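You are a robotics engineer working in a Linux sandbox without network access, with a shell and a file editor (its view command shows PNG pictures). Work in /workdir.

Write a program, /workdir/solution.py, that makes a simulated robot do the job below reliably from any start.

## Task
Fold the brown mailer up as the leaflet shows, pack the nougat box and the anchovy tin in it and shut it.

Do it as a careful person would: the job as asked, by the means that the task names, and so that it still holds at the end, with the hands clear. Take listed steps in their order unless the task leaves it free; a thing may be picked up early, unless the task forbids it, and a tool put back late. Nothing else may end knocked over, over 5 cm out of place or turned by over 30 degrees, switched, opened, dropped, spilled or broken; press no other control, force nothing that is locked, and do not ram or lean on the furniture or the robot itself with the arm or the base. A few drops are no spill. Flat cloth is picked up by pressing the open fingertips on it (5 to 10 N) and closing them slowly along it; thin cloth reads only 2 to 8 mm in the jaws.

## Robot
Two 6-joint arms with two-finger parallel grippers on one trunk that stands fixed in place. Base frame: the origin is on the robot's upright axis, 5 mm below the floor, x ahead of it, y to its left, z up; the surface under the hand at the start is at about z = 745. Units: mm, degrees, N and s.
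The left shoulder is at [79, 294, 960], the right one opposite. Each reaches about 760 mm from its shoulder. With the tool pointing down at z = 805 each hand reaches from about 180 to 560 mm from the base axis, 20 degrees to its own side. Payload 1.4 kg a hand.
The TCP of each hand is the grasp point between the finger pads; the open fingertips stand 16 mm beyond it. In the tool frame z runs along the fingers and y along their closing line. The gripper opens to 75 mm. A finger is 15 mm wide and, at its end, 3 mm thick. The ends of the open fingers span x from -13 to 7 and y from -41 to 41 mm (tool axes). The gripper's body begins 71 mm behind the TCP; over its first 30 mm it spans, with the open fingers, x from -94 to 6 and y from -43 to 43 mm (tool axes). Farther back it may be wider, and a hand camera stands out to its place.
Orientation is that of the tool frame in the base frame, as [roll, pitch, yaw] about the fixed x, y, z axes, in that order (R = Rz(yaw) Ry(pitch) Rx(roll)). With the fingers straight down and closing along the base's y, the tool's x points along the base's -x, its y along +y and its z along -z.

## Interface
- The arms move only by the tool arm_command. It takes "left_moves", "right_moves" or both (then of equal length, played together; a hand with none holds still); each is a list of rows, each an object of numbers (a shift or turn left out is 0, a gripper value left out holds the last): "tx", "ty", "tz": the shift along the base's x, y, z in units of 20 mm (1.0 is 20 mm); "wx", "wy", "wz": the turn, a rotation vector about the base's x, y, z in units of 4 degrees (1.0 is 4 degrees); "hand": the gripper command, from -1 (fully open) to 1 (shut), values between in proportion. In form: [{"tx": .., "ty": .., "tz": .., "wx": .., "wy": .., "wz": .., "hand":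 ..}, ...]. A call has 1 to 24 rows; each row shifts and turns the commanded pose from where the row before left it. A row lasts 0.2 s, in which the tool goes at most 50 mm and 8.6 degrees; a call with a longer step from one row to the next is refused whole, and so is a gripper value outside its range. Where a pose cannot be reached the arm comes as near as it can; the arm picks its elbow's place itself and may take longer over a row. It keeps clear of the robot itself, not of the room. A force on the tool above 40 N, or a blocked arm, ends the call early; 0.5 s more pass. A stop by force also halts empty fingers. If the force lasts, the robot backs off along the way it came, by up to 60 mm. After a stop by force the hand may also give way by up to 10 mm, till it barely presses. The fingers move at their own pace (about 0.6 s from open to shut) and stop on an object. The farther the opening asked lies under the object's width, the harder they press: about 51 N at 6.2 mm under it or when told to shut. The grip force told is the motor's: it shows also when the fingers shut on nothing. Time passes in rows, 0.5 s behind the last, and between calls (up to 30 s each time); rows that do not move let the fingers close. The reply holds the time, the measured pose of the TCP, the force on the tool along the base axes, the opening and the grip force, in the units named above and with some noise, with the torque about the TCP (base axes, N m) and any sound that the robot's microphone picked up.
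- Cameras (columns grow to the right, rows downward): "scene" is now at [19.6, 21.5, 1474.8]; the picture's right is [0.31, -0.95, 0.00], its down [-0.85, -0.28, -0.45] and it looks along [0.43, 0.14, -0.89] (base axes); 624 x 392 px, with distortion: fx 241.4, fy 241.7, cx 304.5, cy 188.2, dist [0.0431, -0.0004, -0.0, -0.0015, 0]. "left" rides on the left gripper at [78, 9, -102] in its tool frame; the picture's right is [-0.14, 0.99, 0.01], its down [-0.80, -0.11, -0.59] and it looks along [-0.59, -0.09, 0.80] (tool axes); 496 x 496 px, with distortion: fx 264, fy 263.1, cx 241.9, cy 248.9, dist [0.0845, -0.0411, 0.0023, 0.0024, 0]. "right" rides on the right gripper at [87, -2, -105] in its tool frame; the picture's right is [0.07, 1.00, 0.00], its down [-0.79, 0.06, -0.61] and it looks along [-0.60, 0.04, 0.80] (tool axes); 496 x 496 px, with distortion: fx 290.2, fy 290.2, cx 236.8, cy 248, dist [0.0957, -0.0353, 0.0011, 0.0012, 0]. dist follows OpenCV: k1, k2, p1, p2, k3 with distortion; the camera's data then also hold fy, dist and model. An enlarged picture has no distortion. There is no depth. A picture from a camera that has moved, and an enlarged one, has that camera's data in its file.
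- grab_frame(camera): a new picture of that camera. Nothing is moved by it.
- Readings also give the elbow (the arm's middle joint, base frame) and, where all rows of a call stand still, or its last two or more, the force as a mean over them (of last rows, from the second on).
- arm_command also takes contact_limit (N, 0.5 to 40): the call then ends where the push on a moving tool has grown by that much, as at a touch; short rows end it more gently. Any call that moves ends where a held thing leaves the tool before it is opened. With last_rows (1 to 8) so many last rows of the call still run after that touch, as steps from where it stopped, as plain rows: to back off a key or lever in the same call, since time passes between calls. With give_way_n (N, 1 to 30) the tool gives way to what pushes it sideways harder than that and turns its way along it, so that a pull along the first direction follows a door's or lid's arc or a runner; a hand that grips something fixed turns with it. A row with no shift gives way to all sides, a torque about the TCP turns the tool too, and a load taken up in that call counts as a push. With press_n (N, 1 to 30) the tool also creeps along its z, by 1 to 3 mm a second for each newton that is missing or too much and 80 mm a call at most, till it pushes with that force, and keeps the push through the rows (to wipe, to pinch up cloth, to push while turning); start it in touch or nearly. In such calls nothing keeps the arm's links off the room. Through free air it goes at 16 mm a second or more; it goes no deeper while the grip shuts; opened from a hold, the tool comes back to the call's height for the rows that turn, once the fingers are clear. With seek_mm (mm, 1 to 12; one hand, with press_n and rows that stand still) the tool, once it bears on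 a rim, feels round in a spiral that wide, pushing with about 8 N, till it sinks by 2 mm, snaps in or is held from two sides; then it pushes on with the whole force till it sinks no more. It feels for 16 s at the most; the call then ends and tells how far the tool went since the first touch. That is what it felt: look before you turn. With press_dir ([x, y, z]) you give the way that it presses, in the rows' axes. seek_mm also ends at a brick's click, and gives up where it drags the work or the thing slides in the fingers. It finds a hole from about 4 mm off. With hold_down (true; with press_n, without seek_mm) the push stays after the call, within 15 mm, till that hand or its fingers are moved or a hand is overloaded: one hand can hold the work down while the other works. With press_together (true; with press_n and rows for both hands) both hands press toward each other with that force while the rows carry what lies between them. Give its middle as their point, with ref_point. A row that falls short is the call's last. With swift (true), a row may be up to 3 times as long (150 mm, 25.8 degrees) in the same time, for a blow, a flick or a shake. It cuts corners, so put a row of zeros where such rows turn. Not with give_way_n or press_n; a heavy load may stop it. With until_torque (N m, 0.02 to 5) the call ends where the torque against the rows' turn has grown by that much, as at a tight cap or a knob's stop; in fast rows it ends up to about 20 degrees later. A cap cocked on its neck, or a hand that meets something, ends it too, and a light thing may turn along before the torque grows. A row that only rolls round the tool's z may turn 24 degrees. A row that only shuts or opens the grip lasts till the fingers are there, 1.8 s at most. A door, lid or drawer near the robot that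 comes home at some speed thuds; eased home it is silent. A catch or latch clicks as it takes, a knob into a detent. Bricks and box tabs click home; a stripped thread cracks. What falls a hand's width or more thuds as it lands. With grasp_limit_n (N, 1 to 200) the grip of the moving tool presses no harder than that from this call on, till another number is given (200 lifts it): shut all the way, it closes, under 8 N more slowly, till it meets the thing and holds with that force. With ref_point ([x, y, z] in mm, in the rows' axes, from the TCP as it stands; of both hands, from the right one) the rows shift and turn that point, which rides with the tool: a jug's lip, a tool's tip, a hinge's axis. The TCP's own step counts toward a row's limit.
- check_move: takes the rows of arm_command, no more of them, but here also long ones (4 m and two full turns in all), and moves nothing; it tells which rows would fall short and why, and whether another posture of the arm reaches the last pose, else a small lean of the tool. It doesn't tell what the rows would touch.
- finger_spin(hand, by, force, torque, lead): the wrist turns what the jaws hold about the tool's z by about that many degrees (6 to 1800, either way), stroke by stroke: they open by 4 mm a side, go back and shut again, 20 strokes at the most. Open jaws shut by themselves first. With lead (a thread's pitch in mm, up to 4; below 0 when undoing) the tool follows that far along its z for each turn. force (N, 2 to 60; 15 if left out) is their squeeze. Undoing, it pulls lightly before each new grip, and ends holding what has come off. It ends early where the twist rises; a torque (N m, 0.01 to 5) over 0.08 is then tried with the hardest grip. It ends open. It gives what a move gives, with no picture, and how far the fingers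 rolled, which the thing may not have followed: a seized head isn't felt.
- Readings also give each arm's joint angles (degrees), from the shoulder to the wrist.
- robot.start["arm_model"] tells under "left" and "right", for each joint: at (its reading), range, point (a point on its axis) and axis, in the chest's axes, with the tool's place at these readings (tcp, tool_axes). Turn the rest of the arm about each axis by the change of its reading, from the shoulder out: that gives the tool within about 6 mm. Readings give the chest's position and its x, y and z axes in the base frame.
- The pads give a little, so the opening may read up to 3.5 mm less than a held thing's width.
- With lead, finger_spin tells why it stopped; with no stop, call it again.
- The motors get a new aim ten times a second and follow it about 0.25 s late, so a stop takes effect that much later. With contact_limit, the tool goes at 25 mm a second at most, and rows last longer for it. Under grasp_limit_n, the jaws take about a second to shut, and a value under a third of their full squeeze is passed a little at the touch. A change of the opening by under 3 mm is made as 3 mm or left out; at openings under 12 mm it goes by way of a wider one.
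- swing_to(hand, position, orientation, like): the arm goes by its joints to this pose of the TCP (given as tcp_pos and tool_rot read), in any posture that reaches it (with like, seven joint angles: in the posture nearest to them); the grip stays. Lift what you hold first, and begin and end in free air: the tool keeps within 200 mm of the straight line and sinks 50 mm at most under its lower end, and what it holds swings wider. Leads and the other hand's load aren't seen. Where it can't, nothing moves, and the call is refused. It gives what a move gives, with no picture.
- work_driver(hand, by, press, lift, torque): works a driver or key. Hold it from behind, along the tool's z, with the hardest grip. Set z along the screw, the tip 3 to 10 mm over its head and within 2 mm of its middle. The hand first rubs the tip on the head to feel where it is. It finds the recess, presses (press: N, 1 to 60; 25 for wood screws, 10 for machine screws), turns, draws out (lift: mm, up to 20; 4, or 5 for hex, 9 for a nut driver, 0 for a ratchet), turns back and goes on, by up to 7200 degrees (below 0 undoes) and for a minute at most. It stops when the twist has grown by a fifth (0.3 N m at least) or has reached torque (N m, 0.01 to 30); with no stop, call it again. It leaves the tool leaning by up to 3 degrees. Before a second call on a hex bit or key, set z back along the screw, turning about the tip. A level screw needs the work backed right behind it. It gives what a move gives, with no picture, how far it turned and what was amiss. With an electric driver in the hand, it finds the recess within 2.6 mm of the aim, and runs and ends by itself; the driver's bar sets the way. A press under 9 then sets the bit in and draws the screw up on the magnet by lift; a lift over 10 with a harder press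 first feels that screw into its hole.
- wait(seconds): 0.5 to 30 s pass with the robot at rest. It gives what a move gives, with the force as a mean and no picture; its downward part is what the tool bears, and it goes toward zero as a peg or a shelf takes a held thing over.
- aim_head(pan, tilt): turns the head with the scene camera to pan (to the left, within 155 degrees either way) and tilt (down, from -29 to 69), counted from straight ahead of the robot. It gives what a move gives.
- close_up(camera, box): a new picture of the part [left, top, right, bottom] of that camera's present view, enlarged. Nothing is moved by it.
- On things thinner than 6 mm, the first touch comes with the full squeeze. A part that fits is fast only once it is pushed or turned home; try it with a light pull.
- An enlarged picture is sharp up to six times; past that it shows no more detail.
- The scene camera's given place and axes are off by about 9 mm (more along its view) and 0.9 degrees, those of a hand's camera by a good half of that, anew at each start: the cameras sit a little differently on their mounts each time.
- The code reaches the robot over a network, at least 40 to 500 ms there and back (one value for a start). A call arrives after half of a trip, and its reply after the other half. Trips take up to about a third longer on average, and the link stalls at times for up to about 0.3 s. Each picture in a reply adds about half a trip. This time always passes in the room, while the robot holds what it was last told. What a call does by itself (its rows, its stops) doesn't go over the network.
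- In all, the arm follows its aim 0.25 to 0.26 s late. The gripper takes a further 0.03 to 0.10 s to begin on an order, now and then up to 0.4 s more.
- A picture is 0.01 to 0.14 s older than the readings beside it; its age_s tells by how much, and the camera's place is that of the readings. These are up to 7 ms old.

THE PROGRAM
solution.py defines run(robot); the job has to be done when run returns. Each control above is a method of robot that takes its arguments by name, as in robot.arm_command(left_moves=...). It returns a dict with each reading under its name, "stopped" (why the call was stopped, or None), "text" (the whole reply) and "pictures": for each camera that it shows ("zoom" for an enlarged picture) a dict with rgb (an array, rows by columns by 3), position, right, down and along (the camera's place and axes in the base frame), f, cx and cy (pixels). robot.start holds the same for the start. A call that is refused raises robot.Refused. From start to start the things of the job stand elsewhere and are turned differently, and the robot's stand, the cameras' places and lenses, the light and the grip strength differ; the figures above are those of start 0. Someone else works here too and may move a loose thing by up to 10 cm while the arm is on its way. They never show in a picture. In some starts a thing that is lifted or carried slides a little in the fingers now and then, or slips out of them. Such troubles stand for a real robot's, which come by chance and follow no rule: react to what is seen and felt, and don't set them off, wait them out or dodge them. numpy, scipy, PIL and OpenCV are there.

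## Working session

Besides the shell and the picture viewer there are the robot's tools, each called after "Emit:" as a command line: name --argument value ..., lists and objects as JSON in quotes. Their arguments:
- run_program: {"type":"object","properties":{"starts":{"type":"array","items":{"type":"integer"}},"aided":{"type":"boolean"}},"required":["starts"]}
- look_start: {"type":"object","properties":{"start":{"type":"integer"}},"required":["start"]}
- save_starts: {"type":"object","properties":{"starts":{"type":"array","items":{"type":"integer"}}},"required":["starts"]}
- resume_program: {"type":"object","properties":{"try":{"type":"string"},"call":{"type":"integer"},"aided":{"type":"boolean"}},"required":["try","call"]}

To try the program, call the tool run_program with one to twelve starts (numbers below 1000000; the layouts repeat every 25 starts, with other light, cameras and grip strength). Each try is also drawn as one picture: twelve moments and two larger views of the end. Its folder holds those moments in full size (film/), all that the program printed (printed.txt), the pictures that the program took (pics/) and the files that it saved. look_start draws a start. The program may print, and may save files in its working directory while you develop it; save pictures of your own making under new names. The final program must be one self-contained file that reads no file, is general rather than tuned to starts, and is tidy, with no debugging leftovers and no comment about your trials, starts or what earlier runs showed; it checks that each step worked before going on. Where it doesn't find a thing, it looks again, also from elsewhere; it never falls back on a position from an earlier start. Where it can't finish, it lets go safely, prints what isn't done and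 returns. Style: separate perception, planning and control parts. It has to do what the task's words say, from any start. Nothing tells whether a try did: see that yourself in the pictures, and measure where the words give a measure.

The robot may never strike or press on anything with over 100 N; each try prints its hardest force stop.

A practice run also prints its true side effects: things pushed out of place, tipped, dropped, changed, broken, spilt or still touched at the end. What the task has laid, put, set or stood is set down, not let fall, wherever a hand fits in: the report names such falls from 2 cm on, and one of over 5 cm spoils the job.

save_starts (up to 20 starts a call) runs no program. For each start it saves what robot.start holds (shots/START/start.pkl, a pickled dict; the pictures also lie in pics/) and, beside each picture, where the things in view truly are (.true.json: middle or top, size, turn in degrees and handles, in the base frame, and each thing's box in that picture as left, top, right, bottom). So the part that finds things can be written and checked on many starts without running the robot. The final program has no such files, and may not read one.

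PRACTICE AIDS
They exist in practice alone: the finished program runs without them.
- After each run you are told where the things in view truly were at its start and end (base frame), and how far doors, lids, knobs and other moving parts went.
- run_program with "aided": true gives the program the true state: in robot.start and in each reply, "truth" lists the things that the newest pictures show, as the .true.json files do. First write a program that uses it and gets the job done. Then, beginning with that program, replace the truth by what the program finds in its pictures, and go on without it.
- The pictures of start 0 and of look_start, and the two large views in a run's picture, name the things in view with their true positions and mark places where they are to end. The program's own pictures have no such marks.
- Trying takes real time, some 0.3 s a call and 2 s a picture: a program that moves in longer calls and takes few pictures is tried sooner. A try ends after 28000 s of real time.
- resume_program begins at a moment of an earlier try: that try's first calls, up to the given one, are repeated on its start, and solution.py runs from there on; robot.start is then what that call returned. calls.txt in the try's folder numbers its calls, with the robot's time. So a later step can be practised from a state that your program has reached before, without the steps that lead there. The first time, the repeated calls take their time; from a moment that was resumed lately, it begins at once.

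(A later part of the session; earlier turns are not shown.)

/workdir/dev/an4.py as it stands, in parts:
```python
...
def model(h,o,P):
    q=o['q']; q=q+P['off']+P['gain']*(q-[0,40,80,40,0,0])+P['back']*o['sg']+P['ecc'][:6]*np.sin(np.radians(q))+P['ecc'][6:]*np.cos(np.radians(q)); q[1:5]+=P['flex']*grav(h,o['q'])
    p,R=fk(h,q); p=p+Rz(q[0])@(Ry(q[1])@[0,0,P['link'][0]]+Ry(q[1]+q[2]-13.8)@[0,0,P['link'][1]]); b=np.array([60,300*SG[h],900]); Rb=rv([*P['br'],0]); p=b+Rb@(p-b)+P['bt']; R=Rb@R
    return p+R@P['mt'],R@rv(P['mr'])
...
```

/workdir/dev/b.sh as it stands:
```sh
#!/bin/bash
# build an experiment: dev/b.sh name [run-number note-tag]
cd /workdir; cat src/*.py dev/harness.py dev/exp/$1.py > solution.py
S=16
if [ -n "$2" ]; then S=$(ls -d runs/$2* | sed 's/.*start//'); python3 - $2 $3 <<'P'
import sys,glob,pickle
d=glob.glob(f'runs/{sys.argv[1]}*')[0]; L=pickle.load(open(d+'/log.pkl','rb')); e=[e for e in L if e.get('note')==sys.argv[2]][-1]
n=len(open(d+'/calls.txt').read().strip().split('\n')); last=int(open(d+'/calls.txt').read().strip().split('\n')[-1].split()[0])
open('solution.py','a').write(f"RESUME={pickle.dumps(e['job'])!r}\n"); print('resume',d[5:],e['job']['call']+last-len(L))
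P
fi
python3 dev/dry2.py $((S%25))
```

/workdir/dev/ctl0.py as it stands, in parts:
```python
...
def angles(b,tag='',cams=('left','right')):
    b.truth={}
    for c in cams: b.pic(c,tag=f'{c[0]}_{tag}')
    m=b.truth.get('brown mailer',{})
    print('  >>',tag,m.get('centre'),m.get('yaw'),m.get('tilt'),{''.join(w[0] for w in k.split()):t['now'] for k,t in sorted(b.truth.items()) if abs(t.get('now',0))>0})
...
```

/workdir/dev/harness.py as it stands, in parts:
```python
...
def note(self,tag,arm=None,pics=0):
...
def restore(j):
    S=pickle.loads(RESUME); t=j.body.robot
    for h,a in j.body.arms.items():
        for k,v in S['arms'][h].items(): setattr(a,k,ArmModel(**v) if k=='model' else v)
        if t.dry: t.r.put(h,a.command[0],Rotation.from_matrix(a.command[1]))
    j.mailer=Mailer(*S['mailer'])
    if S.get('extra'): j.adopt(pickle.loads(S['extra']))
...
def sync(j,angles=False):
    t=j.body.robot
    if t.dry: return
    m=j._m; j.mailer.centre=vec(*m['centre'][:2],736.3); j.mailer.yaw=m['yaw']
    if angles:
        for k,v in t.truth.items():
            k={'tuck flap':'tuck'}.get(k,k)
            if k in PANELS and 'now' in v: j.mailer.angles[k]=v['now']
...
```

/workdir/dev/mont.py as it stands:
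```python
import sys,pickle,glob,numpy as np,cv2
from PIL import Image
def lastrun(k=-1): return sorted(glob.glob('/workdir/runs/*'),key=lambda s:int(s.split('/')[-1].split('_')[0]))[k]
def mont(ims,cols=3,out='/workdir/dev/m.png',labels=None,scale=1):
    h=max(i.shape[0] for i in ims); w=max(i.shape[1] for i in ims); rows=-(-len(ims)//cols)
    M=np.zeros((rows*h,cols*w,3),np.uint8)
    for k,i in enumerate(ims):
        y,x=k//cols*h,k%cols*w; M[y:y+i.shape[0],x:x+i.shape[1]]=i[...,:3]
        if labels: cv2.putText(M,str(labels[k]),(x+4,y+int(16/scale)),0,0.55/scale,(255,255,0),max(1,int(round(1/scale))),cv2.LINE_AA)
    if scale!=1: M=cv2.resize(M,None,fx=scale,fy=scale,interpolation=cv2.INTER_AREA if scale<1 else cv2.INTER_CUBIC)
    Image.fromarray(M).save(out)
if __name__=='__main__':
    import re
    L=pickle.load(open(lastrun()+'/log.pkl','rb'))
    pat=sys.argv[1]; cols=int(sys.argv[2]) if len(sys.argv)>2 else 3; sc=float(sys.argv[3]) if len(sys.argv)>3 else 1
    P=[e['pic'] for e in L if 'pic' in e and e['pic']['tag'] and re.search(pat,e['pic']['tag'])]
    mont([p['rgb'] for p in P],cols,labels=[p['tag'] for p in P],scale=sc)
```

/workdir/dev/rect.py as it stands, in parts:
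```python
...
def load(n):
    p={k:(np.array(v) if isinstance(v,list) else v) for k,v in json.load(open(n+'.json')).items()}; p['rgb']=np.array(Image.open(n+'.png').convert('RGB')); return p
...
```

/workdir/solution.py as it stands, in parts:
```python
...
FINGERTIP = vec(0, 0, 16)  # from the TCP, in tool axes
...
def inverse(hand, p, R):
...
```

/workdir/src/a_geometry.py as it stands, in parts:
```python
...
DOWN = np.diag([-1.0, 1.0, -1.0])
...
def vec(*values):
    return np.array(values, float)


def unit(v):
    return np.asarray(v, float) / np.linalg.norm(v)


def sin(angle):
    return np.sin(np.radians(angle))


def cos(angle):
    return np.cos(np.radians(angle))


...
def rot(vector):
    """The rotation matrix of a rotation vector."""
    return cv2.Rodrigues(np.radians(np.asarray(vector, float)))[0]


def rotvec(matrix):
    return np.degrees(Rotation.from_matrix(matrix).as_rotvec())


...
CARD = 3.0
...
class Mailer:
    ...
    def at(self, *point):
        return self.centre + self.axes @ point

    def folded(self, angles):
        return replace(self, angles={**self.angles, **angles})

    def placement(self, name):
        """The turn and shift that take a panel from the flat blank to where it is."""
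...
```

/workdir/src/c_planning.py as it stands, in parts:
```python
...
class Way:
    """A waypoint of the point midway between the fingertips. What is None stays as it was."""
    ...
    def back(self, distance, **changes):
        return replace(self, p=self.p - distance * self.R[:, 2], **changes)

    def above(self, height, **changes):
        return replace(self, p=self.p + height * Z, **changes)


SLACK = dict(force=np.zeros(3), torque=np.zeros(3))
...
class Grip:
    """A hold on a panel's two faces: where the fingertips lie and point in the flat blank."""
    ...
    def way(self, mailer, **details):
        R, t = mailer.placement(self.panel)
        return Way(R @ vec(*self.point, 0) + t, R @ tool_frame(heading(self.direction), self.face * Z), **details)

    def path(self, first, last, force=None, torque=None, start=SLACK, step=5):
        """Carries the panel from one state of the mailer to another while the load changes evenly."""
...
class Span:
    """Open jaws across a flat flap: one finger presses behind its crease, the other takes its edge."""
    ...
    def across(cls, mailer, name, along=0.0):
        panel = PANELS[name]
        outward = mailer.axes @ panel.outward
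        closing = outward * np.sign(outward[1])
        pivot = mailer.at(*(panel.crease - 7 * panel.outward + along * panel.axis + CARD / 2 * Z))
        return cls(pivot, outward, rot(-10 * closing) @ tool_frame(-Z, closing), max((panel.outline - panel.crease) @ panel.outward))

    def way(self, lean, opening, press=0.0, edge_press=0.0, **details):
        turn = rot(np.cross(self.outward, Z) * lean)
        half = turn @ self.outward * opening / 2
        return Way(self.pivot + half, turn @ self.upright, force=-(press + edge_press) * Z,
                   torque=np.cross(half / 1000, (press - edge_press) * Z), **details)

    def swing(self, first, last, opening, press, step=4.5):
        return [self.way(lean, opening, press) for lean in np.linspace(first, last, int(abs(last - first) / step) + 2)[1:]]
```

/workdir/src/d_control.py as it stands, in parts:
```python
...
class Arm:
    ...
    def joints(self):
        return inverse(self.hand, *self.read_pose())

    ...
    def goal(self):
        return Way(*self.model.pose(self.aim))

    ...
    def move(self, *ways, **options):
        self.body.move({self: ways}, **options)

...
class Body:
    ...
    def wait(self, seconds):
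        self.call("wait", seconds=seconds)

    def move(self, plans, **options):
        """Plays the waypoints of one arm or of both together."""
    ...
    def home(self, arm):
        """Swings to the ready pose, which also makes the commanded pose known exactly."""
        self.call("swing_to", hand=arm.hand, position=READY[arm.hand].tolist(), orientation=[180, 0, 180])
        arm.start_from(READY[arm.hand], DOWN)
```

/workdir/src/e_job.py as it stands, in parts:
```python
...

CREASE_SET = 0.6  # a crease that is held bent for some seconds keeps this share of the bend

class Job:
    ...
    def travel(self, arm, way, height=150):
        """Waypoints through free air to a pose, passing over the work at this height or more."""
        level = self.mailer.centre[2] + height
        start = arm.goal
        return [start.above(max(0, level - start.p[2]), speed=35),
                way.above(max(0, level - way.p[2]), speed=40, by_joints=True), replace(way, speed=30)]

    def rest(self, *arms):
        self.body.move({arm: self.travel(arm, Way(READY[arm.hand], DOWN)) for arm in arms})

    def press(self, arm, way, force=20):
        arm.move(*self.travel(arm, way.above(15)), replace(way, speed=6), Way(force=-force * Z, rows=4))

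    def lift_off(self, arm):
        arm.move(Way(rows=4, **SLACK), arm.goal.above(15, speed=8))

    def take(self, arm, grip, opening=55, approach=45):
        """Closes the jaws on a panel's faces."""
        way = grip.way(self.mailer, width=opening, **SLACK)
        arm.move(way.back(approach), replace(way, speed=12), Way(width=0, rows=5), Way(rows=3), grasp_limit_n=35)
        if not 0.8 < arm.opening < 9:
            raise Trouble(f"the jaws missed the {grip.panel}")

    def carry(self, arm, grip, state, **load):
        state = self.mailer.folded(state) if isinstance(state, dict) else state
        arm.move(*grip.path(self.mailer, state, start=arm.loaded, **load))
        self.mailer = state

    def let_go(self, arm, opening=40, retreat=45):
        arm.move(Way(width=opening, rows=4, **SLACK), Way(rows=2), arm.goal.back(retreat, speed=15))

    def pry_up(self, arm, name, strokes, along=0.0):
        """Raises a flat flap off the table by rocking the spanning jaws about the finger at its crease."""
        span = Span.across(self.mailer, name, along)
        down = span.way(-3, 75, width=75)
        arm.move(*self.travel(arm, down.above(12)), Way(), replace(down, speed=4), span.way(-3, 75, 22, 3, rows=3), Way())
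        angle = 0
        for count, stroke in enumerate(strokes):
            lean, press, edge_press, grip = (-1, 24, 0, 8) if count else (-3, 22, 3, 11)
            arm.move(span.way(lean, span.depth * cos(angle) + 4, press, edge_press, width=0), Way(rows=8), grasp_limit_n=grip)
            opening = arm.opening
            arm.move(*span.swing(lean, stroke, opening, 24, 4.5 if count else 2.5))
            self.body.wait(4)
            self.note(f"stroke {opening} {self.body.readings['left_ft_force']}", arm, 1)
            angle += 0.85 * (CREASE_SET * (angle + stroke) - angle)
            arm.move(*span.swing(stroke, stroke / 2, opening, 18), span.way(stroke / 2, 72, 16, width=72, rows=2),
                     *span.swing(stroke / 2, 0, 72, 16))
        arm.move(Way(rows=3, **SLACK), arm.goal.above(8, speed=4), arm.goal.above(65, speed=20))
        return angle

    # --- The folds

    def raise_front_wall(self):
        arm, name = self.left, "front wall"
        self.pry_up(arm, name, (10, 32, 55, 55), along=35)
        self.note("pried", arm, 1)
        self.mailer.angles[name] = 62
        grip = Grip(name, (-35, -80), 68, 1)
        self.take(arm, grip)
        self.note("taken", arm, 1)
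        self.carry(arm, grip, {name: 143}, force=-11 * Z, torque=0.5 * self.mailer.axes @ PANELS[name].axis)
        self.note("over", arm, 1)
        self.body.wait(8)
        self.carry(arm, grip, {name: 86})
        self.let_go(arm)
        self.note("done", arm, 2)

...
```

Emit:
resume_program --try "025_start16" --call 23 --aided true

```text
start 16: the program ran to its end; ended at 126 s after 40 calls; force stops 0; side effects: none; picture: runs/031_start16/film.png
truly, at the start (base frame, mm): brown mailer middle [385.0, -4.0, 736.0], turned -90.0 degrees; nougat box middle [308.0, -323.0, 743.0], turned 109.0 degrees; brown mailer inside top [389.0, -4.0, 738.0], turned -90.0 degrees; anchovy tin middle [465.0, 285.0, 745.0], turned 5.0 degrees; brown mailer right wall top middle [386.0, -162.0, 736.0], turned to -0.0 degrees (shut 90.0, open 0.0); brown mailer right inner wall middle [386.0, -195.0, 736.0], turned to 0.0 degrees (shut 90.0, open 0.0); brown mailer right outer wall middle [385.0, -128.0, 736.0], turned to -0.0 degrees (shut 90.0, open 0.0); brown mailer right front ear middle [302.0, -118.0, 736.0], turned to -0.0 degrees (shut 90.0, open 0.0); brown mailer right back ear middle [468.0, -117.0, 736.0], turned to -0.0 degrees (shut 90.0, open 0.0); brown mailer front wall middle [300.0, -5.0, 736.0], turned to 0.0 degrees (shut 90.0, open 0.0); brown mailer back wall middle [469.0, -4.0, 736.0], turned to -0.0 degrees (shut 90.0, open 0.0); brown mailer right lid wing middle [553.0, -108.0, 736.0], turned to 0.0 degrees (shut 90.0, open 0.0); steel barrel middle [381.0, 660.0, 782.0], turned -66.0 degrees; brown mailer lid middle [552.0, -3.0, 736.0], turned to -0.0 degrees (shut 90.0, open 0.0); mailer leaflet middle [501.0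, -462.0, 867.0], turned -118.0 degrees; brown mailer left front ear middle [301.0, 109.0, 736.0], turned to -0.0 degrees (shut 90.0, open 0.0)
truly, at the end (base frame, mm): brown mailer middle [392.0, 88.0, 736.0], turned -9.0 degrees; nougat box middle [308.0, -323.0, 743.0], turned 109.0 degrees; brown mailer inside top [393.0, 92.0, 738.0], turned -9.0 degrees; anchovy tin middle [476.0, 449.0, 745.0], turned 0.0 degrees; brown mailer lid middle [419.0, 253.0, 736.0], turned to -0.0 degrees (shut 90.0, open 0.0); brown mailer tuck flap middle [431.0, 327.0, 751.0], turned to 32.3 degrees (shut 90.0, open 0.0); brown mailer back wall middle [405.0, 171.0, 736.0], turned to -0.0 degrees (shut 90.0, open 0.0); brown mailer left lid wing middle [316.0, 270.0, 736.0], turned to 0.1 degrees (shut 90.0, open 0.0); brown mailer right lid wing middle [522.0, 237.0, 736.0], turned to 0.1 degrees (shut 90.0, open 0.0); brown mailer left back ear middle [293.0, 188.0, 736.0], turned to 0.0 degrees (shut 90.0, open 0.0); brown mailer right back ear middle [517.0, 151.0, 736.0], turned to 0.1 degrees (shut 90.0, open 0.0); brown mailer left outer wall middle [269.0, 108.0, 736.0], turned to -0.0 degrees (shut 90.0, open 0.0); brown mailer right outer wall middle [514.0, 68.0, 736.0], turned to -0.0 degrees (shut 90.0, open 0.0); brown mailer left wall top middle [236.0, 113.0, 736.0], turned to 0.0 degrees (shut 90.0, open 0.0); brown mailer right wall top middle [548.0, 62.0, 736.0], turned to 0.0 degrees (shut 90.0, open 0.0); brown mailer left inner wall middle [203.0, 118.0, 736.0], turned to -0.0 degrees (shut 90.0, open 0.0)
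truly, parts that move: brown mailer right wall top turns from 90 (shut) to 0 (open) degrees: -0 at the start, -0 to -0 on the way, 0 at the end; brown mailer right inner wall turns from 90 (shut) to 0 (open) degrees: 0 at the start, 0 to 0 on the way, 0 at the end; brown mailer right outer wall turns from 90 (shut) to 0 (open) degrees: -0 at the start, -0 to 0.1 on the way, -0 at the end; brown mailer right front ear turns from 90 (shut) to 0 (open) degrees: -0 at the start, -0 to -0 on the way, 0 at the end; brown mailer right back ear turns from 90 (shut) to 0 (open) degrees: -0 at the start, -0 to 0.1 on the way, 0.1 at the end; brown mailer front wall turns from 90 (shut) to 0 (open) degrees: 0 at the start, 0 to 25.8 on the way, 8.8 at the end; brown mailer back wall turns from 90 (shut) to 0 (open) degrees: -0 at the start, -0 to -0 on the way, -0 at the end; brown mailer right lid wing turns from 90 (shut) to 0 (open) degrees: 0 at the start, 0 to 0.1 on the way, 0.1 at the end
```

```bash
cd /workdir && cat $(ls -d runs/*|tail -1)/out.txt
```

```text
front wall w63.0 A-1.9 g13.7
2 w63.0 A-2.5 g13.5
7 w62.7 A-3.2 g11.3
12 w62.4 A-3.9 g10.8 / w62.4 A-3.8 g11.5 a15.4
17 w62.2 A-4.5 g9.0
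22 w61.9 A-5.1 g8.3
27 w44.5 A-2.5 g0.0 / w0.6 A3.6 g0.0 a8.9
8.8
tuck w59.4 A-2.8 g15.3
2 w59.4 A-2.9 g13.8
7 w59.1 A-3.3 g12.9
12 w58.8 A-4.3 g11.7 / w58.8 A-4.1 g10.9 a15.5
17 w58.5 A-4.9 g9.7
22 w56.6 A-3.6 g9.0
27 w54.9 A-2.5 g8.1 / w54.9 A-2.3 g7.8 a31.2
32 w50.7 A0.8 g15.1
37 w50.1 A0.6 g12.2
42 w50.1 A0.3 g12.6 / w49.8 A0.5 g12.3 a44.3
47 w49.8 A-0.2 g11.9
52 w49.8 A-1.0 g11.8
57 w49.8 A-1.5 g11.2 / w49.8 A-1.4 g12.1 a59.3
32.3
```

```bash
cd /workdir && python3 - <<'P'
import pickle
L=pickle.load(open('runs/024_start16/log.pkl','rb'))
for i,e in enumerate(L):
    if 'pic' in e and (e['pic']['cam']=='scene' or i>110): print(i+1,e['call'],e['pic']['tag'],e['pic']['rgb'].shape,len(e['truth']),sum('now' in t for t in e['truth']))
e=L[-1]; print(e['truth'][:3])
P
python3 - <<'P'
import re
s=open('/workdir/src/e_job.py').read()
a=s.index('    def pry_up'); b=s.index('    # --- The folds')
s=s[:a]+'''    def pry_up(self, arm, name, goal, along=0.0):
        """Raises a flat flap off the table by rocking the spanning jaws about the finger at its crease."""
        span = Span.across(self.mailer, name, along)
        down = span.way(-3, 75, width=75)
        angle = self.mailer.angles[name]
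        arm.move(*self.travel(arm, down.above(12 + span.depth * sin(angle))), Way(), replace(down, speed=4),
                 span.way(-3, 75, 22, 3, rows=3), Way())
        while angle < goal:
            arm.move(span.way(-3, span.depth * cos(angle) + 4, 24, 3 if angle < 5 else 0, width=0), Way(rows=8), grasp_limit_n=12)
            opening = arm.opening
            stroke = min(13 + 1.2 * angle, 55)
            arm.move(*span.swing(-3, stroke, opening, 24, stroke / 16))
            self.body.wait(4)
            self.note(f"stroke {opening} {self.body.readings[arm.hand+'_grip_force']}", arm, 1)
            slipped = arm.opening < opening - 15
            arm.move(span.way(stroke, 72, 16, width=72, rows=3), Way())
            if slipped:
                break
            angle += 0.9 * (CREASE_SET * (angle + stroke + 3) - angle)
            arm.move(*span.swing(stroke, -3, 72, 16))
        arm.move(Way(rows=3, **SLACK), arm.goal.back(8, speed=4), arm.goal.back(65, speed=20))

'''+s[b:]
s=s.replace('(10, 32, 55, 55)','40').replace('CREASE_SET = 0.6 ','CREASE_SET = 0.58 ')
open('/workdir/src/e_job.py','w').write(s)
P
dev/b.sh f3 025 station
```

```text
24 grab_frame scene (392, 624, 3) 16 11
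25 close_up s_station (388, 624, 3) 16 11
112 grab_frame r_b85 (496, 496, 3) 16 12
116 grab_frame l_done (496, 496, 3) 16 11
117 grab_frame r_done (496, 496, 3) 16 11
118 close_up s_done (388, 624, 3) 16 11
120 grab_frame l_later (496, 496, 3) 16 11
121 grab_frame r_later (496, 496, 3) 16 11
122 close_up s_later (388, 624, 3) 16 11
[{'name': 'brown mailer', 'centre': [408.0, 86.0, 736.0], 'size': [186.0, 108.0, 3.0], 'yaw': -12.0, 'tilt': 0, 'foot_top_z': [735.0, 738.0]}, {'name': 'nougat box', 'centre': [308.0, -323.0, 743.0], 'size': [135.0, 50.0, 17.0], 'yaw': 109.0, 'tilt': 0, 'foot_top_z': [735.0, 752.0]}, {'name': 'brown mailer inside', 'top': [408.0, 90.0, 738.0], 'size': [142.0, 81.0], 'yaw': -12.0}]
resume 025_start16 23
dry done
```

Emit:
resume_program --try "025_start16" --call 23 --aided true

```text
start 16: the program ran to its end; ended at 309 s after 108 calls; force stops 0; side effects: none; picture: runs/032_start16/film.png
truly, at the start (base frame, mm): brown mailer middle [385.0, -4.0, 736.0], turned -90.0 degrees; nougat box middle [308.0, -323.0, 743.0], turned 109.0 degrees; brown mailer inside top [389.0, -4.0, 738.0], turned -90.0 degrees; anchovy tin middle [465.0, 285.0, 745.0], turned 5.0 degrees; brown mailer right wall top middle [386.0, -162.0, 736.0], turned to -0.0 degrees (shut 90.0, open 0.0); brown mailer right inner wall middle [386.0, -195.0, 736.0], turned to 0.0 degrees (shut 90.0, open 0.0); brown mailer right outer wall middle [385.0, -128.0, 736.0], turned to -0.0 degrees (shut 90.0, open 0.0); brown mailer right front ear middle [302.0, -118.0, 736.0], turned to -0.0 degrees (shut 90.0, open 0.0); brown mailer right back ear middle [468.0, -117.0, 736.0], turned to -0.0 degrees (shut 90.0, open 0.0); brown mailer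 front wall middle [300.0, -5.0, 736.0], turned to 0.0 degrees (shut 90.0, open 0.0); brown mailer back wall middle [469.0, -4.0, 736.0], turned to -0.0 degrees (shut 90.0, open 0.0); brown mailer right lid wing middle [553.0, -108.0, 736.0], turned to 0.0 degrees (shut 90.0, open 0.0); steel barrel middle [381.0, 660.0, 782.0], turned -66.0 degrees; brown mailer lid middle [552.0, -3.0, 736.0], turned to -0.0 degrees (shut 90.0, open 0.0); mailer leaflet middle [501.0, -462.0, 867.0], turned -118.0 degrees; brown mailer left front ear middle [301.0, 109.0, 736.0], turned to -0.0 degrees (shut 90.0, open 0.0)
truly, at the end (base frame, mm): brown mailer middle [386.0, 64.0, 736.0], turned -5.0 degrees; nougat box middle [308.0, -323.0, 743.0], turned 109.0 degrees; brown mailer inside top [386.0, 68.0, 738.0], turned -5.0 degrees; anchovy tin middle [476.0, 449.0, 745.0], turned 0.0 degrees; brown mailer tuck flap middle [402.0, 255.0, 857.0], turned to -8.9 degrees (shut 90.0, open 0.0); brown mailer left lid wing middle [294.0, 216.0, 796.0], turned to 0.1 degrees (shut 90.0, open 0.0); brown mailer lid middle [398.0, 206.0, 795.0], turned to 39.2 degrees (shut 90.0, open 0.0); brown mailer left back ear middle [280.0, 156.0, 744.0], turned to 0.0 degrees (shut 90.0, open 0.0); brown mailer back wall middle [393.0, 147.0, 744.0], turned to 15.6 degrees (shut 90.0, open 0.0); brown mailer right lid wing middle [502.0, 198.0, 796.0], turned to 0.0 degrees (shut 90.0, open 0.0); brown mailer left outer wall middle [262.0, 75.0, 736.0], turned to 0.1 degrees (shut 90.0, open 0.0); brown mailer left wall top middle [229.0, 78.0, 736.0], turned to 0.0 degrees (shut 90.0, open 0.0); brown mailer left front ear middle [268.0, 16.0, 765.0], turned to -1.1 degrees (shut 90.0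, open 0.0); brown mailer left inner wall middle [195.0, 80.0, 736.0], turned to -0.0 degrees (shut 90.0, open 0.0); brown mailer front wall middle [381.0, 7.0, 766.0], turned to 83.9 degrees (shut 90.0, open 0.0); mailer leaflet middle [501.0, -462.0, 867.0], turned -118.0 degrees
truly, parts that move: brown mailer right wall top turns from 90 (shut) to 0 (open) degrees: -0 at the start, -0 to -0 on the way, 0 at the end; brown mailer right inner wall turns from 90 (shut) to 0 (open) degrees: 0 at the start, 0 to 0 on the way, -0 at the end; brown mailer right outer wall turns from 90 (shut) to 0 (open) degrees: -0 at the start, -0 to 0.6 on the way, 0.1 at the end; brown mailer right front ear turns from 90 (shut) to 0 (open) degrees: -0 at the start, -13.5 to -0 on the way, -1.1 at the end; brown mailer right back ear turns from 90 (shut) to 0 (open) degrees: -0 at the start, -0 to 0.1 on the way, 0 at the end; brown mailer front wall turns from 90 (shut) to 0 (open) degrees: 0 at the start, 0 to 142.9 on the way, 83.9 at the end; brown mailer back wall turns from 90 (shut) to 0 (open) degrees: -0 at the start, -0.1 to 52.9 on the way, 15.6 at the end; brown mailer right lid wing turns from 90 (shut) to 0 (open) degrees: 0 at the start, 0 to 0.1 on the way, 0 at the end
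```

```bash
cd /workdir && cat $(ls -d runs/*|tail -1)/out.txt
```

```text
stroke 63.0 9.8 #5 t74 l e[-8. -0.7 -1.7][0.  1. -0.2] F[0.  0. -24.] w62.4 | [392.0, 91.0, 736.0] -9.0 fw=17
stroke 62.4 8.4 #11 t88 l e[-9.5 -1.2 -2.8][0.1 1.2 0.1] F[0.  0. -24.] w59.1 | [392.0, 91.0, 736.0] -9.0 fw=29
stroke 58.5 8.4 #17 t103 l e[-11.5 -2.5 -4.2][0.1 1.7 -0.6] F[0.  0. -24.] w56.6 | [392.0, 90.0, 736.0] -9.0 fw=50
stroke 54.9 8.2 #23 t117 l e[-9.4 -3.2 -4.4][0.1 1.8 -0.6] F[0.  0. -24.] w53.5 | [392.0, 90.0, 736.0] -9.0 fw=74
pried #27 t124 l e[4. -3.2 2. ][-0.9 -0.7 -0.3] F[0. 0. 0.] w71.4 | [393.0, 92.0, 736.0] -9.0 fw=41
taken #29 t130 l e[1.9 9.9 6.2][3. -0.7 -0.8] F[0. 0. 0.] w2.8 | [397.0, 108.0, 736.0] -10.0 fw=57
over #31 t134 l e[3.8 4.3 2.2][0.4 0.1 1.1] F[0.  0. -11.] w2.8 | [401.0, 92.0, 736.0] -8.0 fw=141 lfe=-5 rfe=-5
done #35 t149 l e[1.6 -2.5 -0.9][-0.6 -0.2 -0.3] F[0. 0. 0.] w40.3 | [400.0, 83.0, 736.0] -11.0 fw=84 lfe=-1 rfe=-1
stroke 59.1 10.4 #42 t167 l e[-3.  3.1 -4. ][-0.5 0.3 -0. ] F[0.  0. -24.] w58.2 | [400.0, 86.0, 736.0] -11.0 fw=84 tf=16
stroke 58.5 7.5 #48 t182 l e[-2.7 4.3 -4.7][-0.3 0.6 0.1] F[0.  0. -24.] w57.1 | [401.0, 88.0, 736.0] -11.0 fw=84 tf=30
stroke 56.6 7.0 #54 t197 l e[-0.7 7.4 -4.9][0.1 0.8 0.9] F[0.  0. -24.] w50.1 | [401.0, 89.0, 736.0] -11.0 fw=84 tf=51
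stroke 49.3 11.4 #60 t212 l e[0.2 7.7 -3.3][0.1 0.4 1. ] F[0.  0. -24.] w47.3 | [401.0, 90.0, 736.0] -11.0 fw=84 tf=75
pried #64 t219 l e[5.3 0.9 3.1][0.1 -1.3 0.1] F[0. 0. 0.] w72.2 | [401.0, 89.0, 736.0] -11.0 fw=84 tf=40
holder #67 t225 r e[-5.1 0.2 -1. ][-0.6 0.6 0.5] F[0.  0. -22.] w0.0
tucktaken #68 t231 l e[-0.6 1.2 -0. ][0.1 0.2 0.2] F[0. 0. 0.] w2.2 | [401.0, 89.0, 736.0] -11.0 bw=2 fw=84 lfe=-1 l=3 rfe=-1 tf=50
b8 #70 t232 l e[0.1 7.4 -5.5][-2.5 0.6 0.5] F[1.5 7.7 1.4] w2.2 | [401.0, 89.0, 736.0] -11.0 bw=8 fw=84 lfe=-1 l=5 rfe=-1 tf=48
b50 #72 t235 l e[3.9 4.1 7. ][-0.2 -0.7 -0.7] F[1. 4.9 8.7] w2.2 | [403.0, 92.0, 739.0] -12.0 tilt3 bw=53 fw=84 lfe=-1 l=8 rfe=-1 tf=50
b12 #75 t244 l e[0.1 8.1 -3.4][2.7 0.6 0.2] F[0. 0. 0.] w2.2 | [403.0, 94.0, 736.0] -11.0 bw=4 fw=84 lfe=-1 l=-4 rfe=-1 tf=37
b55 #77 t248 l e[10.9 23.9 -4.7][4.6 -2.7 0.5] F[-1.7 -8.8 -0.8] w2.5 | [401.0, 82.0, 736.0] -12.0 bw=3 fw=84 lfe=-1 l=-5 rfe=-1 tf=45
tent #81 t252 l e[10.9 8.7 -4.6][3.2 -2.7 -0.2] F[-3. -15.6 -1.4] w2.5 | [397.0, 69.0, 736.0] -13.0 bw=4 fw=84 lfe=-1 l=-6 rfe=-1 tf=44
b95 #84 t255 l e[8.3 11.2 8.4][0.5 -2.6 0.7] F[-1.1 -5.8 -1. ] w2.2 | [396.0, 67.0, 736.0] -13.0 bw=32 fw=84 lfe=-1 l=4 rfe=-1 tf=10
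b141 #86 t258 l e[0.9 0.7 -7.1][0.4 -0.9 -1.4] F[-0.8 -4.3 -7.9] w2.2 | [396.0, 67.0, 736.0] -13.0 bw=30 fw=84 lfe=-1 l=76 rfe=-1 tf=-44
held #93 t266 l e[1.3 1.1 -7.5][1. -1. -1.1] F[-0.4 -2.1 -3.8] w2.2 | [396.0, 67.0, 736.0] -13.0 bw=29 fw=84 lfe=-1 l=77 rfe=-1 tf=-44
b85 #96 t269 l e[4.2  0.3 -12.4][2.5 -1. -0.6] F[0. 0. 0.] w2.2 | [396.0, 68.0, 736.0] -13.0 bw=30 fw=84 lfe=-1 l=27 rfe=-1 tf=-17
NOTE 98 ["left hand out of reach, approached as far as the arm can: row 1 (row 1: the arm can't take that pose from this posture; short by 0.0 mm and 4.0 degrees)"]
zdone #100 t277 l e[6.6 -37.3 -21.4][1.5 -0.4 -2. ] F[0. 0. 0.] w40.3 | [386.0, 64.0, 736.0] -5.0 bw=16 fw=84 lfe=-1 l=39 tf=-9
later #105 t308 l e[6.6 -37.3 -21.4][1.5 -0.4 -2. ] F[0. 0. 0.] w40.3 | [386.0, 64.0, 736.0] -5.0 bw=16 fw=84 lfe=-1 l=39 tf=-9
```

```bash
cd /workdir && cat > dev/exp/f5.py <<'P'
def go(j):
    restore(j); b=j.body; L,R=j.left,j.right; t=b.robot
    j.note('0',L,1); sync(j); m=j.mailer; A=m.axes
    hold=lambda lean,pitch,**k: Way(m.at(-30,-12,CARD/2),A@rot(lean*X)@rot(-pitch*Y)@DOWN,width=0,**k)
    j.press(R,hold(12,25),24)
    m.angles['tuck']=50; grip=Grip('tuck',(0,247),-75,-1); j.take(L,grip)
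    def bend(wall,lid,tuck,pull):
        s=wall+lid+15; j.carry(L,grip,{'back wall':wall,'lid':lid,'tuck':tuck},force=pull*A@vec(0,cos(s),sin(s))); j.note(f'b{wall}',L,1)
    bend(8,2,45,6); bend(45,15,5,7); b.wait(3); bend(80,15,-15,7); b.wait(5); j.note('h',R); bend(48,8,-8,0)
    j.let_go(L); j.note('up',L,2); sync(j,True); m=j.mailer; A=m.axes
    T=A@rot(-58*X)@rot(-10*Y)@DOWN
    def push(a,f,off=0):
        Rp,tp=m.folded({'back wall':a}).placement('back wall')
        return Way(Rp@vec(-10,100,-4-off)+tp,T,force=f*Rp[:,2]-.2*f*Rp[:,1],width=0)
    a0=max(m.angles['back wall'],45); w=push(a0,0); far=replace(w,p=w.p+A@vec(0,170,30))
    L.move(L.goal.back(30),far.above(100,by_joints=True),far,replace(w,p=w.p+A@vec(0,15,0),speed=15)); j.note('under',L,1)
    g=R.goal; R.move(Way(g.p,A@rot(-8*Y)@DOWN))
    for lo,hi in((a0,100),(100,125),(125,141)):
        pl=[push(a,max(0,a-a0)*.21) for a in np.linspace(lo,hi,16)]
        b.move({L:pl,R:[Way(force=-24*Z-.8*w.force*vec(1,1,0),torque=-A@X*max(0,a-105)*.015) for w,a in zip(pl,np.linspace(lo,hi,16))]}); j.note(f'p{hi}',L,2); j.note('h',R)
    b.wait(6); j.note('held',L,3); j.note('h',R)
    pl=[push(a,max(0,a-85)*.25) for a in np.linspace(141,80,12)]
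    b.move({L:pl,R:[Way(force=-24*Z-.8*w.force*vec(1,1,0),torque=0*X) for w in pl]})
    L.move(far,far.above(120)); j.lift_off(R); j.rest(R); j.note('done',L,3)
P
dev/b.sh f5 032 pried
```

```text
resume 032_start16 87
EXC Trouble('the left hand cannot reach [439. 338. 898.]') ['go:L.move(L.goal.back(30),far.above(100,by_joints=True),far,rep']
dry done
```

```bash
cd /workdir && python3 - <<'P'
from solution import *
A=rot(-11*Z)
for pit in (-10,-20,-30):
  for order in (0,1):
    T=A@(rot(-58*X)@rot(pit*Y) if order==0 else rot(pit*Y)@rot(-58*X))@DOWN
    print(pit,order,[inverse('left',vec(*p)-T@FINGERTIP,T) for p in((439,338,898),(439,338,800),(400,110,770))])
P
```

```text
-10 0 [array([ 24.5,  61.6,  48.3, 103.5, -51.3, -46.3]), array([ 24.5,  69.7,  55.1,  88.5, -51.3, -46.3]), array([ -5.4,  47.2, 108.1,  14.7, -58. ,   5.6])]
-10 1 [array([ 23. ,  68. ,  35.5, 113.8, -49. , -57.1]), array([ 23. ,  74.5,  45.1,  97.7, -49. , -57.1]), array([ -6.2,  49.9, 100.6,  27.2, -58.5,  -9. ])]
-20 0 [array([ 26.9,  49.9,  68.9,  85. , -57. , -39.8]), array([ 26.9,  59.6,  74.4,  69.8, -57. , -39.8]), array([ -5. ,  42. , 123.3, -12.6, -55.9,  19.9])]
-20 1 [array([ 24.3,  59.9,  50.2, 104.4, -52.8, -64. ]), array([ 24.3,  67.8,  57.5,  89.2, -52.8, -64. ]), array([ -6. ,  45.3, 110.1,  12.5, -59.4,  -9.2])]
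-30 0 [array([ 29.1,  39.7,  86.7,  64.7, -62.1, -29.9]), array([ 29.1,  51. ,  91.6,  48.5, -62.1, -29.9]), array([ -5.4,  40.7, 135.5, -39.1, -51.2,  32.7])]
-30 1 [array([ 25.7,  54.3,  60.4,  97.9, -57. , -71.7]), array([ 25.7,  63.2,  66.7,  82.8, -57. , -71.7]), array([ -5.8,  42. , 118.9,  -3. , -60.3,  -9.2])]
```

```bash
cd /workdir && sed -i 's/rot(-58\*X)@rot(-10\*Y)/rot(-58*X)@rot(-22*Y)/; s/far.above(100,by_joints=True)/far.above(100,by_joints=True,R=rot(25*A@X)@T)/; s/L.move(far,far.above(120))/L.move(far,far.above(120,R=rot(25*A@X)@T))/' dev/exp/f5.py && dev/b.sh f5 032 pried
```

```text
resume 032_start16 87
EXC Trouble('the right hand cannot reach [368.  77. 886.]') ['go:L.move(far,far.above(120,R=rot(25*A@X)@T)); j.lift_off(R); j', 'rest:self.body.move({arm: self.travel(arm, Way(READY[arm.hand], D']
dry done
```

Emit:
resume_program --try "032_start16" --call 87 --aided true

```text
start 16: the program ran to its end; ended at 282 s after 37 calls; force stops 0; side effects: none; picture: runs/033_start16/film.png
truly, at the start (base frame, mm): brown mailer middle [385.0, -4.0, 736.0], turned -90.0 degrees; nougat box middle [308.0, -323.0, 743.0], turned 109.0 degrees; brown mailer inside top [389.0, -4.0, 738.0], turned -90.0 degrees; anchovy tin middle [465.0, 285.0, 745.0], turned 5.0 degrees; brown mailer right wall top middle [386.0, -162.0, 736.0], turned to -0.0 degrees (shut 90.0, open 0.0); brown mailer right inner wall middle [386.0, -195.0, 736.0], turned to 0.0 degrees (shut 90.0, open 0.0); brown mailer right outer wall middle [385.0, -128.0, 736.0], turned to -0.0 degrees (shut 90.0, open 0.0); brown mailer right front ear middle [302.0, -118.0, 736.0], turned to -0.0 degrees (shut 90.0, open 0.0); brown mailer right back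 ear middle [468.0, -117.0, 736.0], turned to -0.0 degrees (shut 90.0, open 0.0); brown mailer front wall middle [300.0, -5.0, 736.0], turned to 0.0 degrees (shut 90.0, open 0.0); brown mailer back wall middle [469.0, -4.0, 736.0], turned to -0.0 degrees (shut 90.0, open 0.0); brown mailer right lid wing middle [553.0, -108.0, 736.0], turned to 0.0 degrees (shut 90.0, open 0.0); steel barrel middle [381.0, 660.0, 782.0], turned -66.0 degrees; brown mailer lid middle [552.0, -3.0, 736.0], turned to -0.0 degrees (shut 90.0, open 0.0); mailer leaflet middle [501.0, -462.0, 867.0], turned -118.0 degrees; brown mailer left front ear middle [301.0, 109.0, 736.0], turned to -0.0 degrees (shut 90.0, open 0.0)
truly, at the end (base frame, mm): brown mailer middle [405.0, 98.0, 736.0], turned -11.0 degrees; nougat box middle [308.0, -323.0, 743.0], turned 109.0 degrees; brown mailer inside top [406.0, 102.0, 738.0], turned -11.0 degrees; anchovy tin middle [476.0, 449.0, 745.0], turned 0.0 degrees; brown mailer back wall middle [419.0, 171.0, 759.0], turned to 48.4 degrees (shut 90.0, open 0.0); brown mailer front wall middle [395.0, 42.0, 766.0], turned to 84.1 degrees (shut 90.0, open 0.0); brown mailer tuck flap middle [442.0, 289.0, 867.0], turned to 0.5 degrees (shut 90.0, open 0.0); brown mailer left back ear middle [307.0, 191.0, 758.0], turned to 0.0 degrees (shut 90.0, open 0.0); brown mailer left outer wall middle [283.0, 121.0, 736.0], turned to 0.0 degrees (shut 90.0, open 0.0); brown mailer left front ear middle [283.0, 63.0, 765.0], turned to -1.1 degrees (shut 90.0, open 0.0); brown mailer lid middle [431.0, 230.0, 816.0], turned to -8.0 degrees (shut 90.0, open 0.0); brown mailer left wall top middle [250.0, 128.0, 736.0], turned to 0.0 degrees (shut 90.0, open 0.0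); brown mailer left lid wing middle [328.0, 250.0, 816.0], turned to 0.1 degrees (shut 90.0, open 0.0); brown mailer right outer wall middle [527.0, 75.0, 736.0], turned to 0.0 degrees (shut 90.0, open 0.0); brown mailer right front ear middle [506.0, 20.0, 765.0], turned to -1.1 degrees (shut 90.0, open 0.0); brown mailer left inner wall middle [218.0, 134.0, 736.0], turned to -0.0 degrees (shut 90.0, open 0.0)
truly, parts that move: brown mailer right wall top turns from 90 (shut) to 0 (open) degrees: -0 at the start, -0 to -0 on the way, 0 at the end; brown mailer right inner wall turns from 90 (shut) to 0 (open) degrees: 0 at the start, 0 to 0 on the way, -0 at the end; brown mailer right outer wall turns from 90 (shut) to 0 (open) degrees: -0 at the start, -0 to 0.1 on the way, 0 at the end; brown mailer right front ear turns from 90 (shut) to 0 (open) degrees: -0 at the start, -13.5 to -0 on the way, -1.1 at the end; brown mailer right back ear turns from 90 (shut) to 0 (open) degrees: -0 at the start, -0 to 0.1 on the way, 0 at the end; brown mailer front wall turns from 90 (shut) to 0 (open) degrees: 0 at the start, 0 to 142.9 on the way, 84.1 at the end; brown mailer back wall turns from 90 (shut) to 0 (open) degrees: -0 at the start, -0.1 to 96.9 on the way, 48.4 at the end; brown mailer right lid wing turns from 90 (shut) to 0 (open) degrees: 0 at the start, 0 to 0.1 on the way, 0 at the end
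```

```bash
cd /workdir && cat $(ls -d runs/*|tail -1)/out.txt
```

```text
0 #0 t219 l e[5.2 0.6 3.1][0.1 -1.3 0.1] F[0. 0. 0.] w72.2 | [401.0, 89.0, 736.0] -11.0 fw=84 tf=40
b8 #5 t233 l e[-0.2 2.7 2.3][-0.1 -0.  0.5] F[1. 5.3 2.5] w2.2 | [401.0, 89.0, 736.0] -11.0 bw=9 fw=84 lfe=-1 l=5 rfe=-1 tf=40
b45 #7 t235 l e[0.8 0.1 0.6][-0.6 -0.3 -0.1] F[0.3 1.8 6.8] w2.2 | [402.0, 90.0, 736.0] -11.0 bw=51 fw=84 lfe=-1 l=7 rfe=-1 tf=6
b80 #10 t241 l e[-0.1 -1.  0.5][-0.8 -0.1 -0.6] F[-0.5 -2.4 6.6] w2.2 | [402.0, 90.0, 736.0] -11.0 bw=87 fw=84 lfe=-1 l=6 rfe=-1 tf=-12
h #12 t247 r e[-8.1 -5.2 -6.9][-1.7 0.9 0. ] F[0.  0. -24.] w0.0
b48 #13 t249 l e[-0.7 6.3 -4.8][2.2 0.9 0.6] F[0. 0. 0.] w2.2 | [402.0, 91.0, 736.0] -10.0 bw=51 fw=84 lfe=-1 l=1 rfe=-1 tf=-3
up #15 t252 l e[2.3 3.1 -1.7][0.6 -0.2 0.3] F[0. 0. 0.] w40.3 | [402.0, 91.0, 736.0] -10.0 bw=44 fw=84 lfe=-1 rfe=-1 tf=2
under #18 t257 l e[-5.8 2.2 -1.3][0.2 1. -0.7] F[0. 0. 0.] w0.0 | [402.0, 91.0, 736.0] -10.0 bw=47 fw=84 lfe=-1 tf=2
p100 #21 t262 l e[-6.7 3.1 -1.8][-0.3 1. -0.2] F[-1.9 -10.8 -4.3] w0.0 | [402.0, 91.0, 736.0] -10.0 bw=93 fw=84 lfe=-1 l=-17
h #23 t262 r e[-5.9 8. -1.5][1.4 1.5 0.4] F[1.5  8.6 -24. ] w0.0
NOTE 24 ['left hand out of reach, approached as far as the arm can: row 8 (row 8: the arm would meet the other arm; short by 5.0 mm and 1.0 degrees)']
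p125 #24 t265 l e[-3.4 19. -2.6][1.7 0.9 0.5] F[-2.1 -11.7 -12.4] w0.0 | [402.0, 91.0, 736.0] -10.0 bw=97 fw=84 lfe=-1 l=-22 tf=-1
h #26 t265 r e[-6.1 8.2 -1.5][1.5 1.7 0.3] F[1.6  9.3 -24. ] w0.0
p141 #27 t269 l e[-3.7 34.4 -22.4][7.7 1.5 2.5] F[-1.7 -9.4 -18.2] w0.0 | [402.0, 91.0, 736.0] -10.0 bw=90 fw=84 lfe=-1 l=-12 rfe=-1
h #29 t269 r e[-5.4 6.6 -1.5][1.3 1.5 0.5] F[1.3  7.5 -24. ] w0.0
held #30 t276 l e[-3.7 34.5 -23. ][7.9 1.5 2.6] F[-1.7 -9.4 -18.2] w0.0 | [402.0, 91.0, 736.0] -10.0 bw=90 fw=84 lfe=-1 l=-11 rfe=-1
h #34 t276 r e[-5.4 6.6 -1.5][1.3 1.5 0.5] F[1.3  7.5 -24. ] w0.0
NOTE 35 ['left hand out of reach, approached as far as the arm can: row 3 (row 3: the arm would meet the other arm; short by 10.0 mm and 2.0 degrees)']
EXC Trouble('the right hand cannot reach [369.  83. 886.]') ['go:L.move(far,far.above(120,R=rot(25*A@X)@T)); j.lift_off(R); j', 'rest:self.body.move({arm: self.travel(arm, Way(READY[arm.hand], D']
```

```bash
cd /workdir && ls runs/033_start16/film && python3 - <<'P'
import sys; sys.path.insert(0,'dev')
from mont import *
L=pickle.load(open(lastrun()+'/log.pkl','rb'))
P=[e['pic']['rgb'] for e in L if 'pic' in e and e['pic']['tag'] in('s_held',)]
fs=sorted(glob.glob(lastrun()+'/film/*'))
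im=[np.array(Image.open(f).convert('RGB')) for f in (fs[-5],fs[-4])]; print(im[0].shape)
mont(im+P,3)
P
```

```text
00_53s.png
01_69s.png
02_83s.png
03_98s.png
04_113s.png
05_130s.png
06_163s.png
07_184s.png
08_212s.png
09_239s.png
10_269s.png
11_282s.png
(400, 640, 3)
```

View /workdir/dev/m.png

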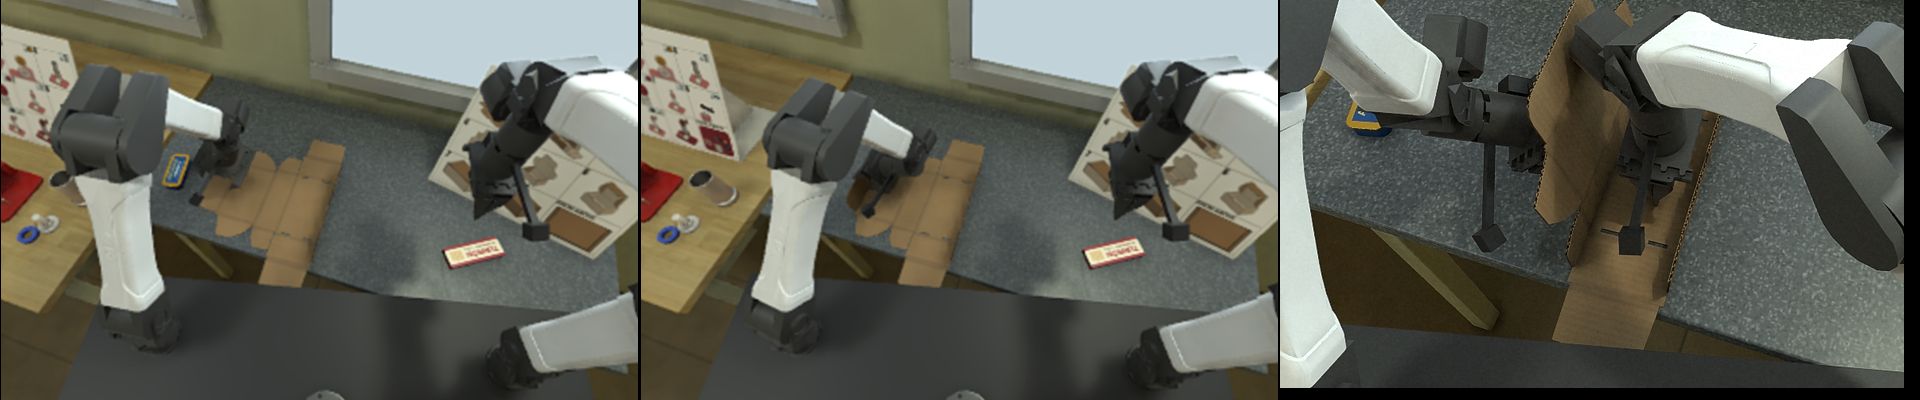

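```bash
cd /workdir && cat > dev/exp/f6.py <<'P'
def go(j):
    import re
    b=j.body; L,R=j.left,j.right; t=b.robot; rng=np.random.default_rng(1); D=[]
    for a in (L,R): b.home(a)
    def row(a,c): return dict(zip(("tx","ty","tz","wx","wy","wz"),map(float,(*(c[0]-a[0])/20,*rotvec(c[1]@a[1].T)/4))))
    cases=[]
    while len(cases)<130:
        Rr=rot(rng.uniform(-5,55)*X)@rot(rng.uniform(-40,5)*Y)@rot(rng.uniform(-40,90)*Z)@DOWN; Rl=rot(-rng.uniform(-5,60)*X)@rot(rng.uniform(-40,5)*Y)@rot(-rng.uniform(-40,90)*Z)@DOWN
        pr=vec(380,-30,830); d=unit(vec(rng.normal()*.7,1,rng.normal()*.6)); P=[pr+d*s for s in np.linspace(160,-16,23)]
        if R.model.joints(pr,Rr,4) is None or any(L.model.joints(p,Rl,4) is None for p in P): continue
        cases.append((pr,Rr,P,Rl))
    for w in (75,0):
        b.move({a:[Way(width=w,rows=4)] for a in(L,R)})
        for pr,Rr,P,Rl in cases[:130 if w==0 else 20]:
            l=[L.command]+[(p-Rl@FINGERTIP,Rl) for p in P]; r=[R.command]+[(pr-Rr@FINGERTIP,Rr)]*23
            o=t.check_move(left_moves=[row(a,c) for a,c in zip(l,l[1:])],right_moves=[row(a,c) for a,c in zip(r,r[1:])])
            D.append((w,pr,Rr,P,Rl,o['text']))
    pickle.dump(D,open('D.pkl','wb')); print(D[0][-1][:700],D[20][-1][:700])
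P
dev/b.sh f6
```

```text
dry done
```

Emit:
run_program --starts '[16]' --aided true

```text
start 16: the program ran to its end; ended at 18 s after 154 calls; force stops 0; side effects: none; picture: runs/034_start16/film.png
truly, at the start (base frame, mm): brown mailer middle [385.0, -4.0, 736.0], turned -90.0 degrees; nougat box middle [308.0, -323.0, 743.0], turned 109.0 degrees; brown mailer inside top [389.0, -4.0, 738.0], turned -90.0 degrees; anchovy tin middle [465.0, 285.0, 745.0], turned 5.0 degrees; brown mailer right wall top middle [386.0, -162.0, 736.0], turned to -0.0 degrees (shut 90.0, open 0.0); brown mailer right inner wall middle [386.0, -195.0, 736.0], turned to 0.0 degrees (shut 90.0, open 0.0); brown mailer right outer wall middle [385.0, -128.0, 736.0], turned to -0.0 degrees (shut 90.0, open 0.0); brown mailer right front ear middle [302.0, -118.0, 736.0], turned to -0.0 degrees (shut 90.0, open 0.0); brown mailer right back ear middle [468.0, -117.0, 736.0], turned to -0.0 degrees (shut 90.0, open 0.0); brown mailer front wall middle [300.0, -5.0, 736.0], turned to 0.0 degrees (shut 90.0, open 0.0); brown mailer back wall middle [469.0, -4.0, 736.0], turned to -0.0 degrees (shut 90.0, open 0.0); brown mailer right lid wing middle [553.0, -108.0, 736.0], turned to 0.0 degrees (shut 90.0, open 0.0); steel barrel middle [381.0, 660.0, 782.0], turned -66.0 degrees; brown mailer lid middle [552.0, -3.0, 736.0], turned to -0.0 degrees (shut 90.0, open 0.0); mailer leaflet middle [501.0, -462.0, 867.0], turned -118.0 degrees; brown mailer left front ear middle [301.0, 109.0, 736.0], turned to -0.0 degrees (shut 90.0, open 0.0)
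truly, at the end (base frame, mm): brown mailer middle [385.0, -4.0, 736.0], turned -90.0 degrees; nougat box middle [308.0, -323.0, 743.0], turned 109.0 degrees; brown mailer inside top [389.0, -4.0, 738.0], turned -90.0 degrees; anchovy tin middle [465.0, 285.0, 745.0], turned 5.0 degrees; brown mailer right inner wall middle [386.0, -195.0, 736.0], turned to 0.0 degrees (shut 90.0, open 0.0); brown mailer right front ear middle [302.0, -118.0, 736.0], turned to -0.0 degrees (shut 90.0, open 0.0); brown mailer right wall top middle [386.0, -162.0, 736.0], turned to -0.0 degrees (shut 90.0, open 0.0); brown mailer right outer wall middle [385.0, -128.0, 736.0], turned to -0.0 degrees (shut 90.0, open 0.0); brown mailer left inner wall middle [384.0, 187.0, 736.0], turned to 0.0 degrees (shut 90.0, open 0.0); brown mailer right back ear middle [468.0, -117.0, 736.0], turned to -0.0 degrees (shut 90.0, open 0.0); brown mailer left wall top middle [384.0, 154.0, 736.0], turned to 0.0 degrees (shut 90.0, open 0.0); brown mailer front wall middle [300.0, -5.0, 736.0], turned to 0.0 degrees (shut 90.0, open 0.0); brown mailer left front ear middle [301.0, 109.0, 736.0], turned to -0.0 degrees (shut 90.0, open 0.0); brown mailer left outer wall middle [384.0, 120.0, 736.0], turned to -0.0 degrees (shut 90.0, open 0.0); mailer leaflet middle [501.0, -462.0, 867.0], turned -118.0 degrees; brown mailer right lid wing middle [553.0, -108.0, 736.0], turned to 0.0 degrees (shut 90.0, open 0.0)
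truly, parts that move: brown mailer right wall top turns from 90 (shut) to 0 (open) degrees: -0 at the start, -0 to -0 on the way, -0 at the end; brown mailer right inner wall turns from 90 (shut) to 0 (open) degrees: 0 at the start, 0 to 0 on the way, 0 at the end; brown mailer right outer wall turns from 90 (shut) to 0 (open) degrees: -0 at the start, -0 to -0 on the way, -0 at the end; brown mailer right front ear turns from 90 (shut) to 0 (open) degrees: -0 at the start, -0 to -0 on the way, -0 at the end; brown mailer right back ear turns from 90 (shut) to 0 (open) degrees: -0 at the start, -0 to -0 on the way, -0 at the end; brown mailer front wall turns from 90 (shut) to 0 (open) degrees: 0 at the start, 0 to 0 on the way, 0 at the end; brown mailer back wall turns from 90 (shut) to 0 (open) degrees: -0 at the start, -0 to -0 on the way, -0 at the end; brown mailer right lid wing turns from 90 (shut) to 0 (open) degrees: 0 at the start, 0 to 0 on the way, 0 at the end
```

```bash
cd /workdir && cat $(ls -d runs/*|tail -1)/out.txt
```

```text
every row is in reach every row is in reach
```

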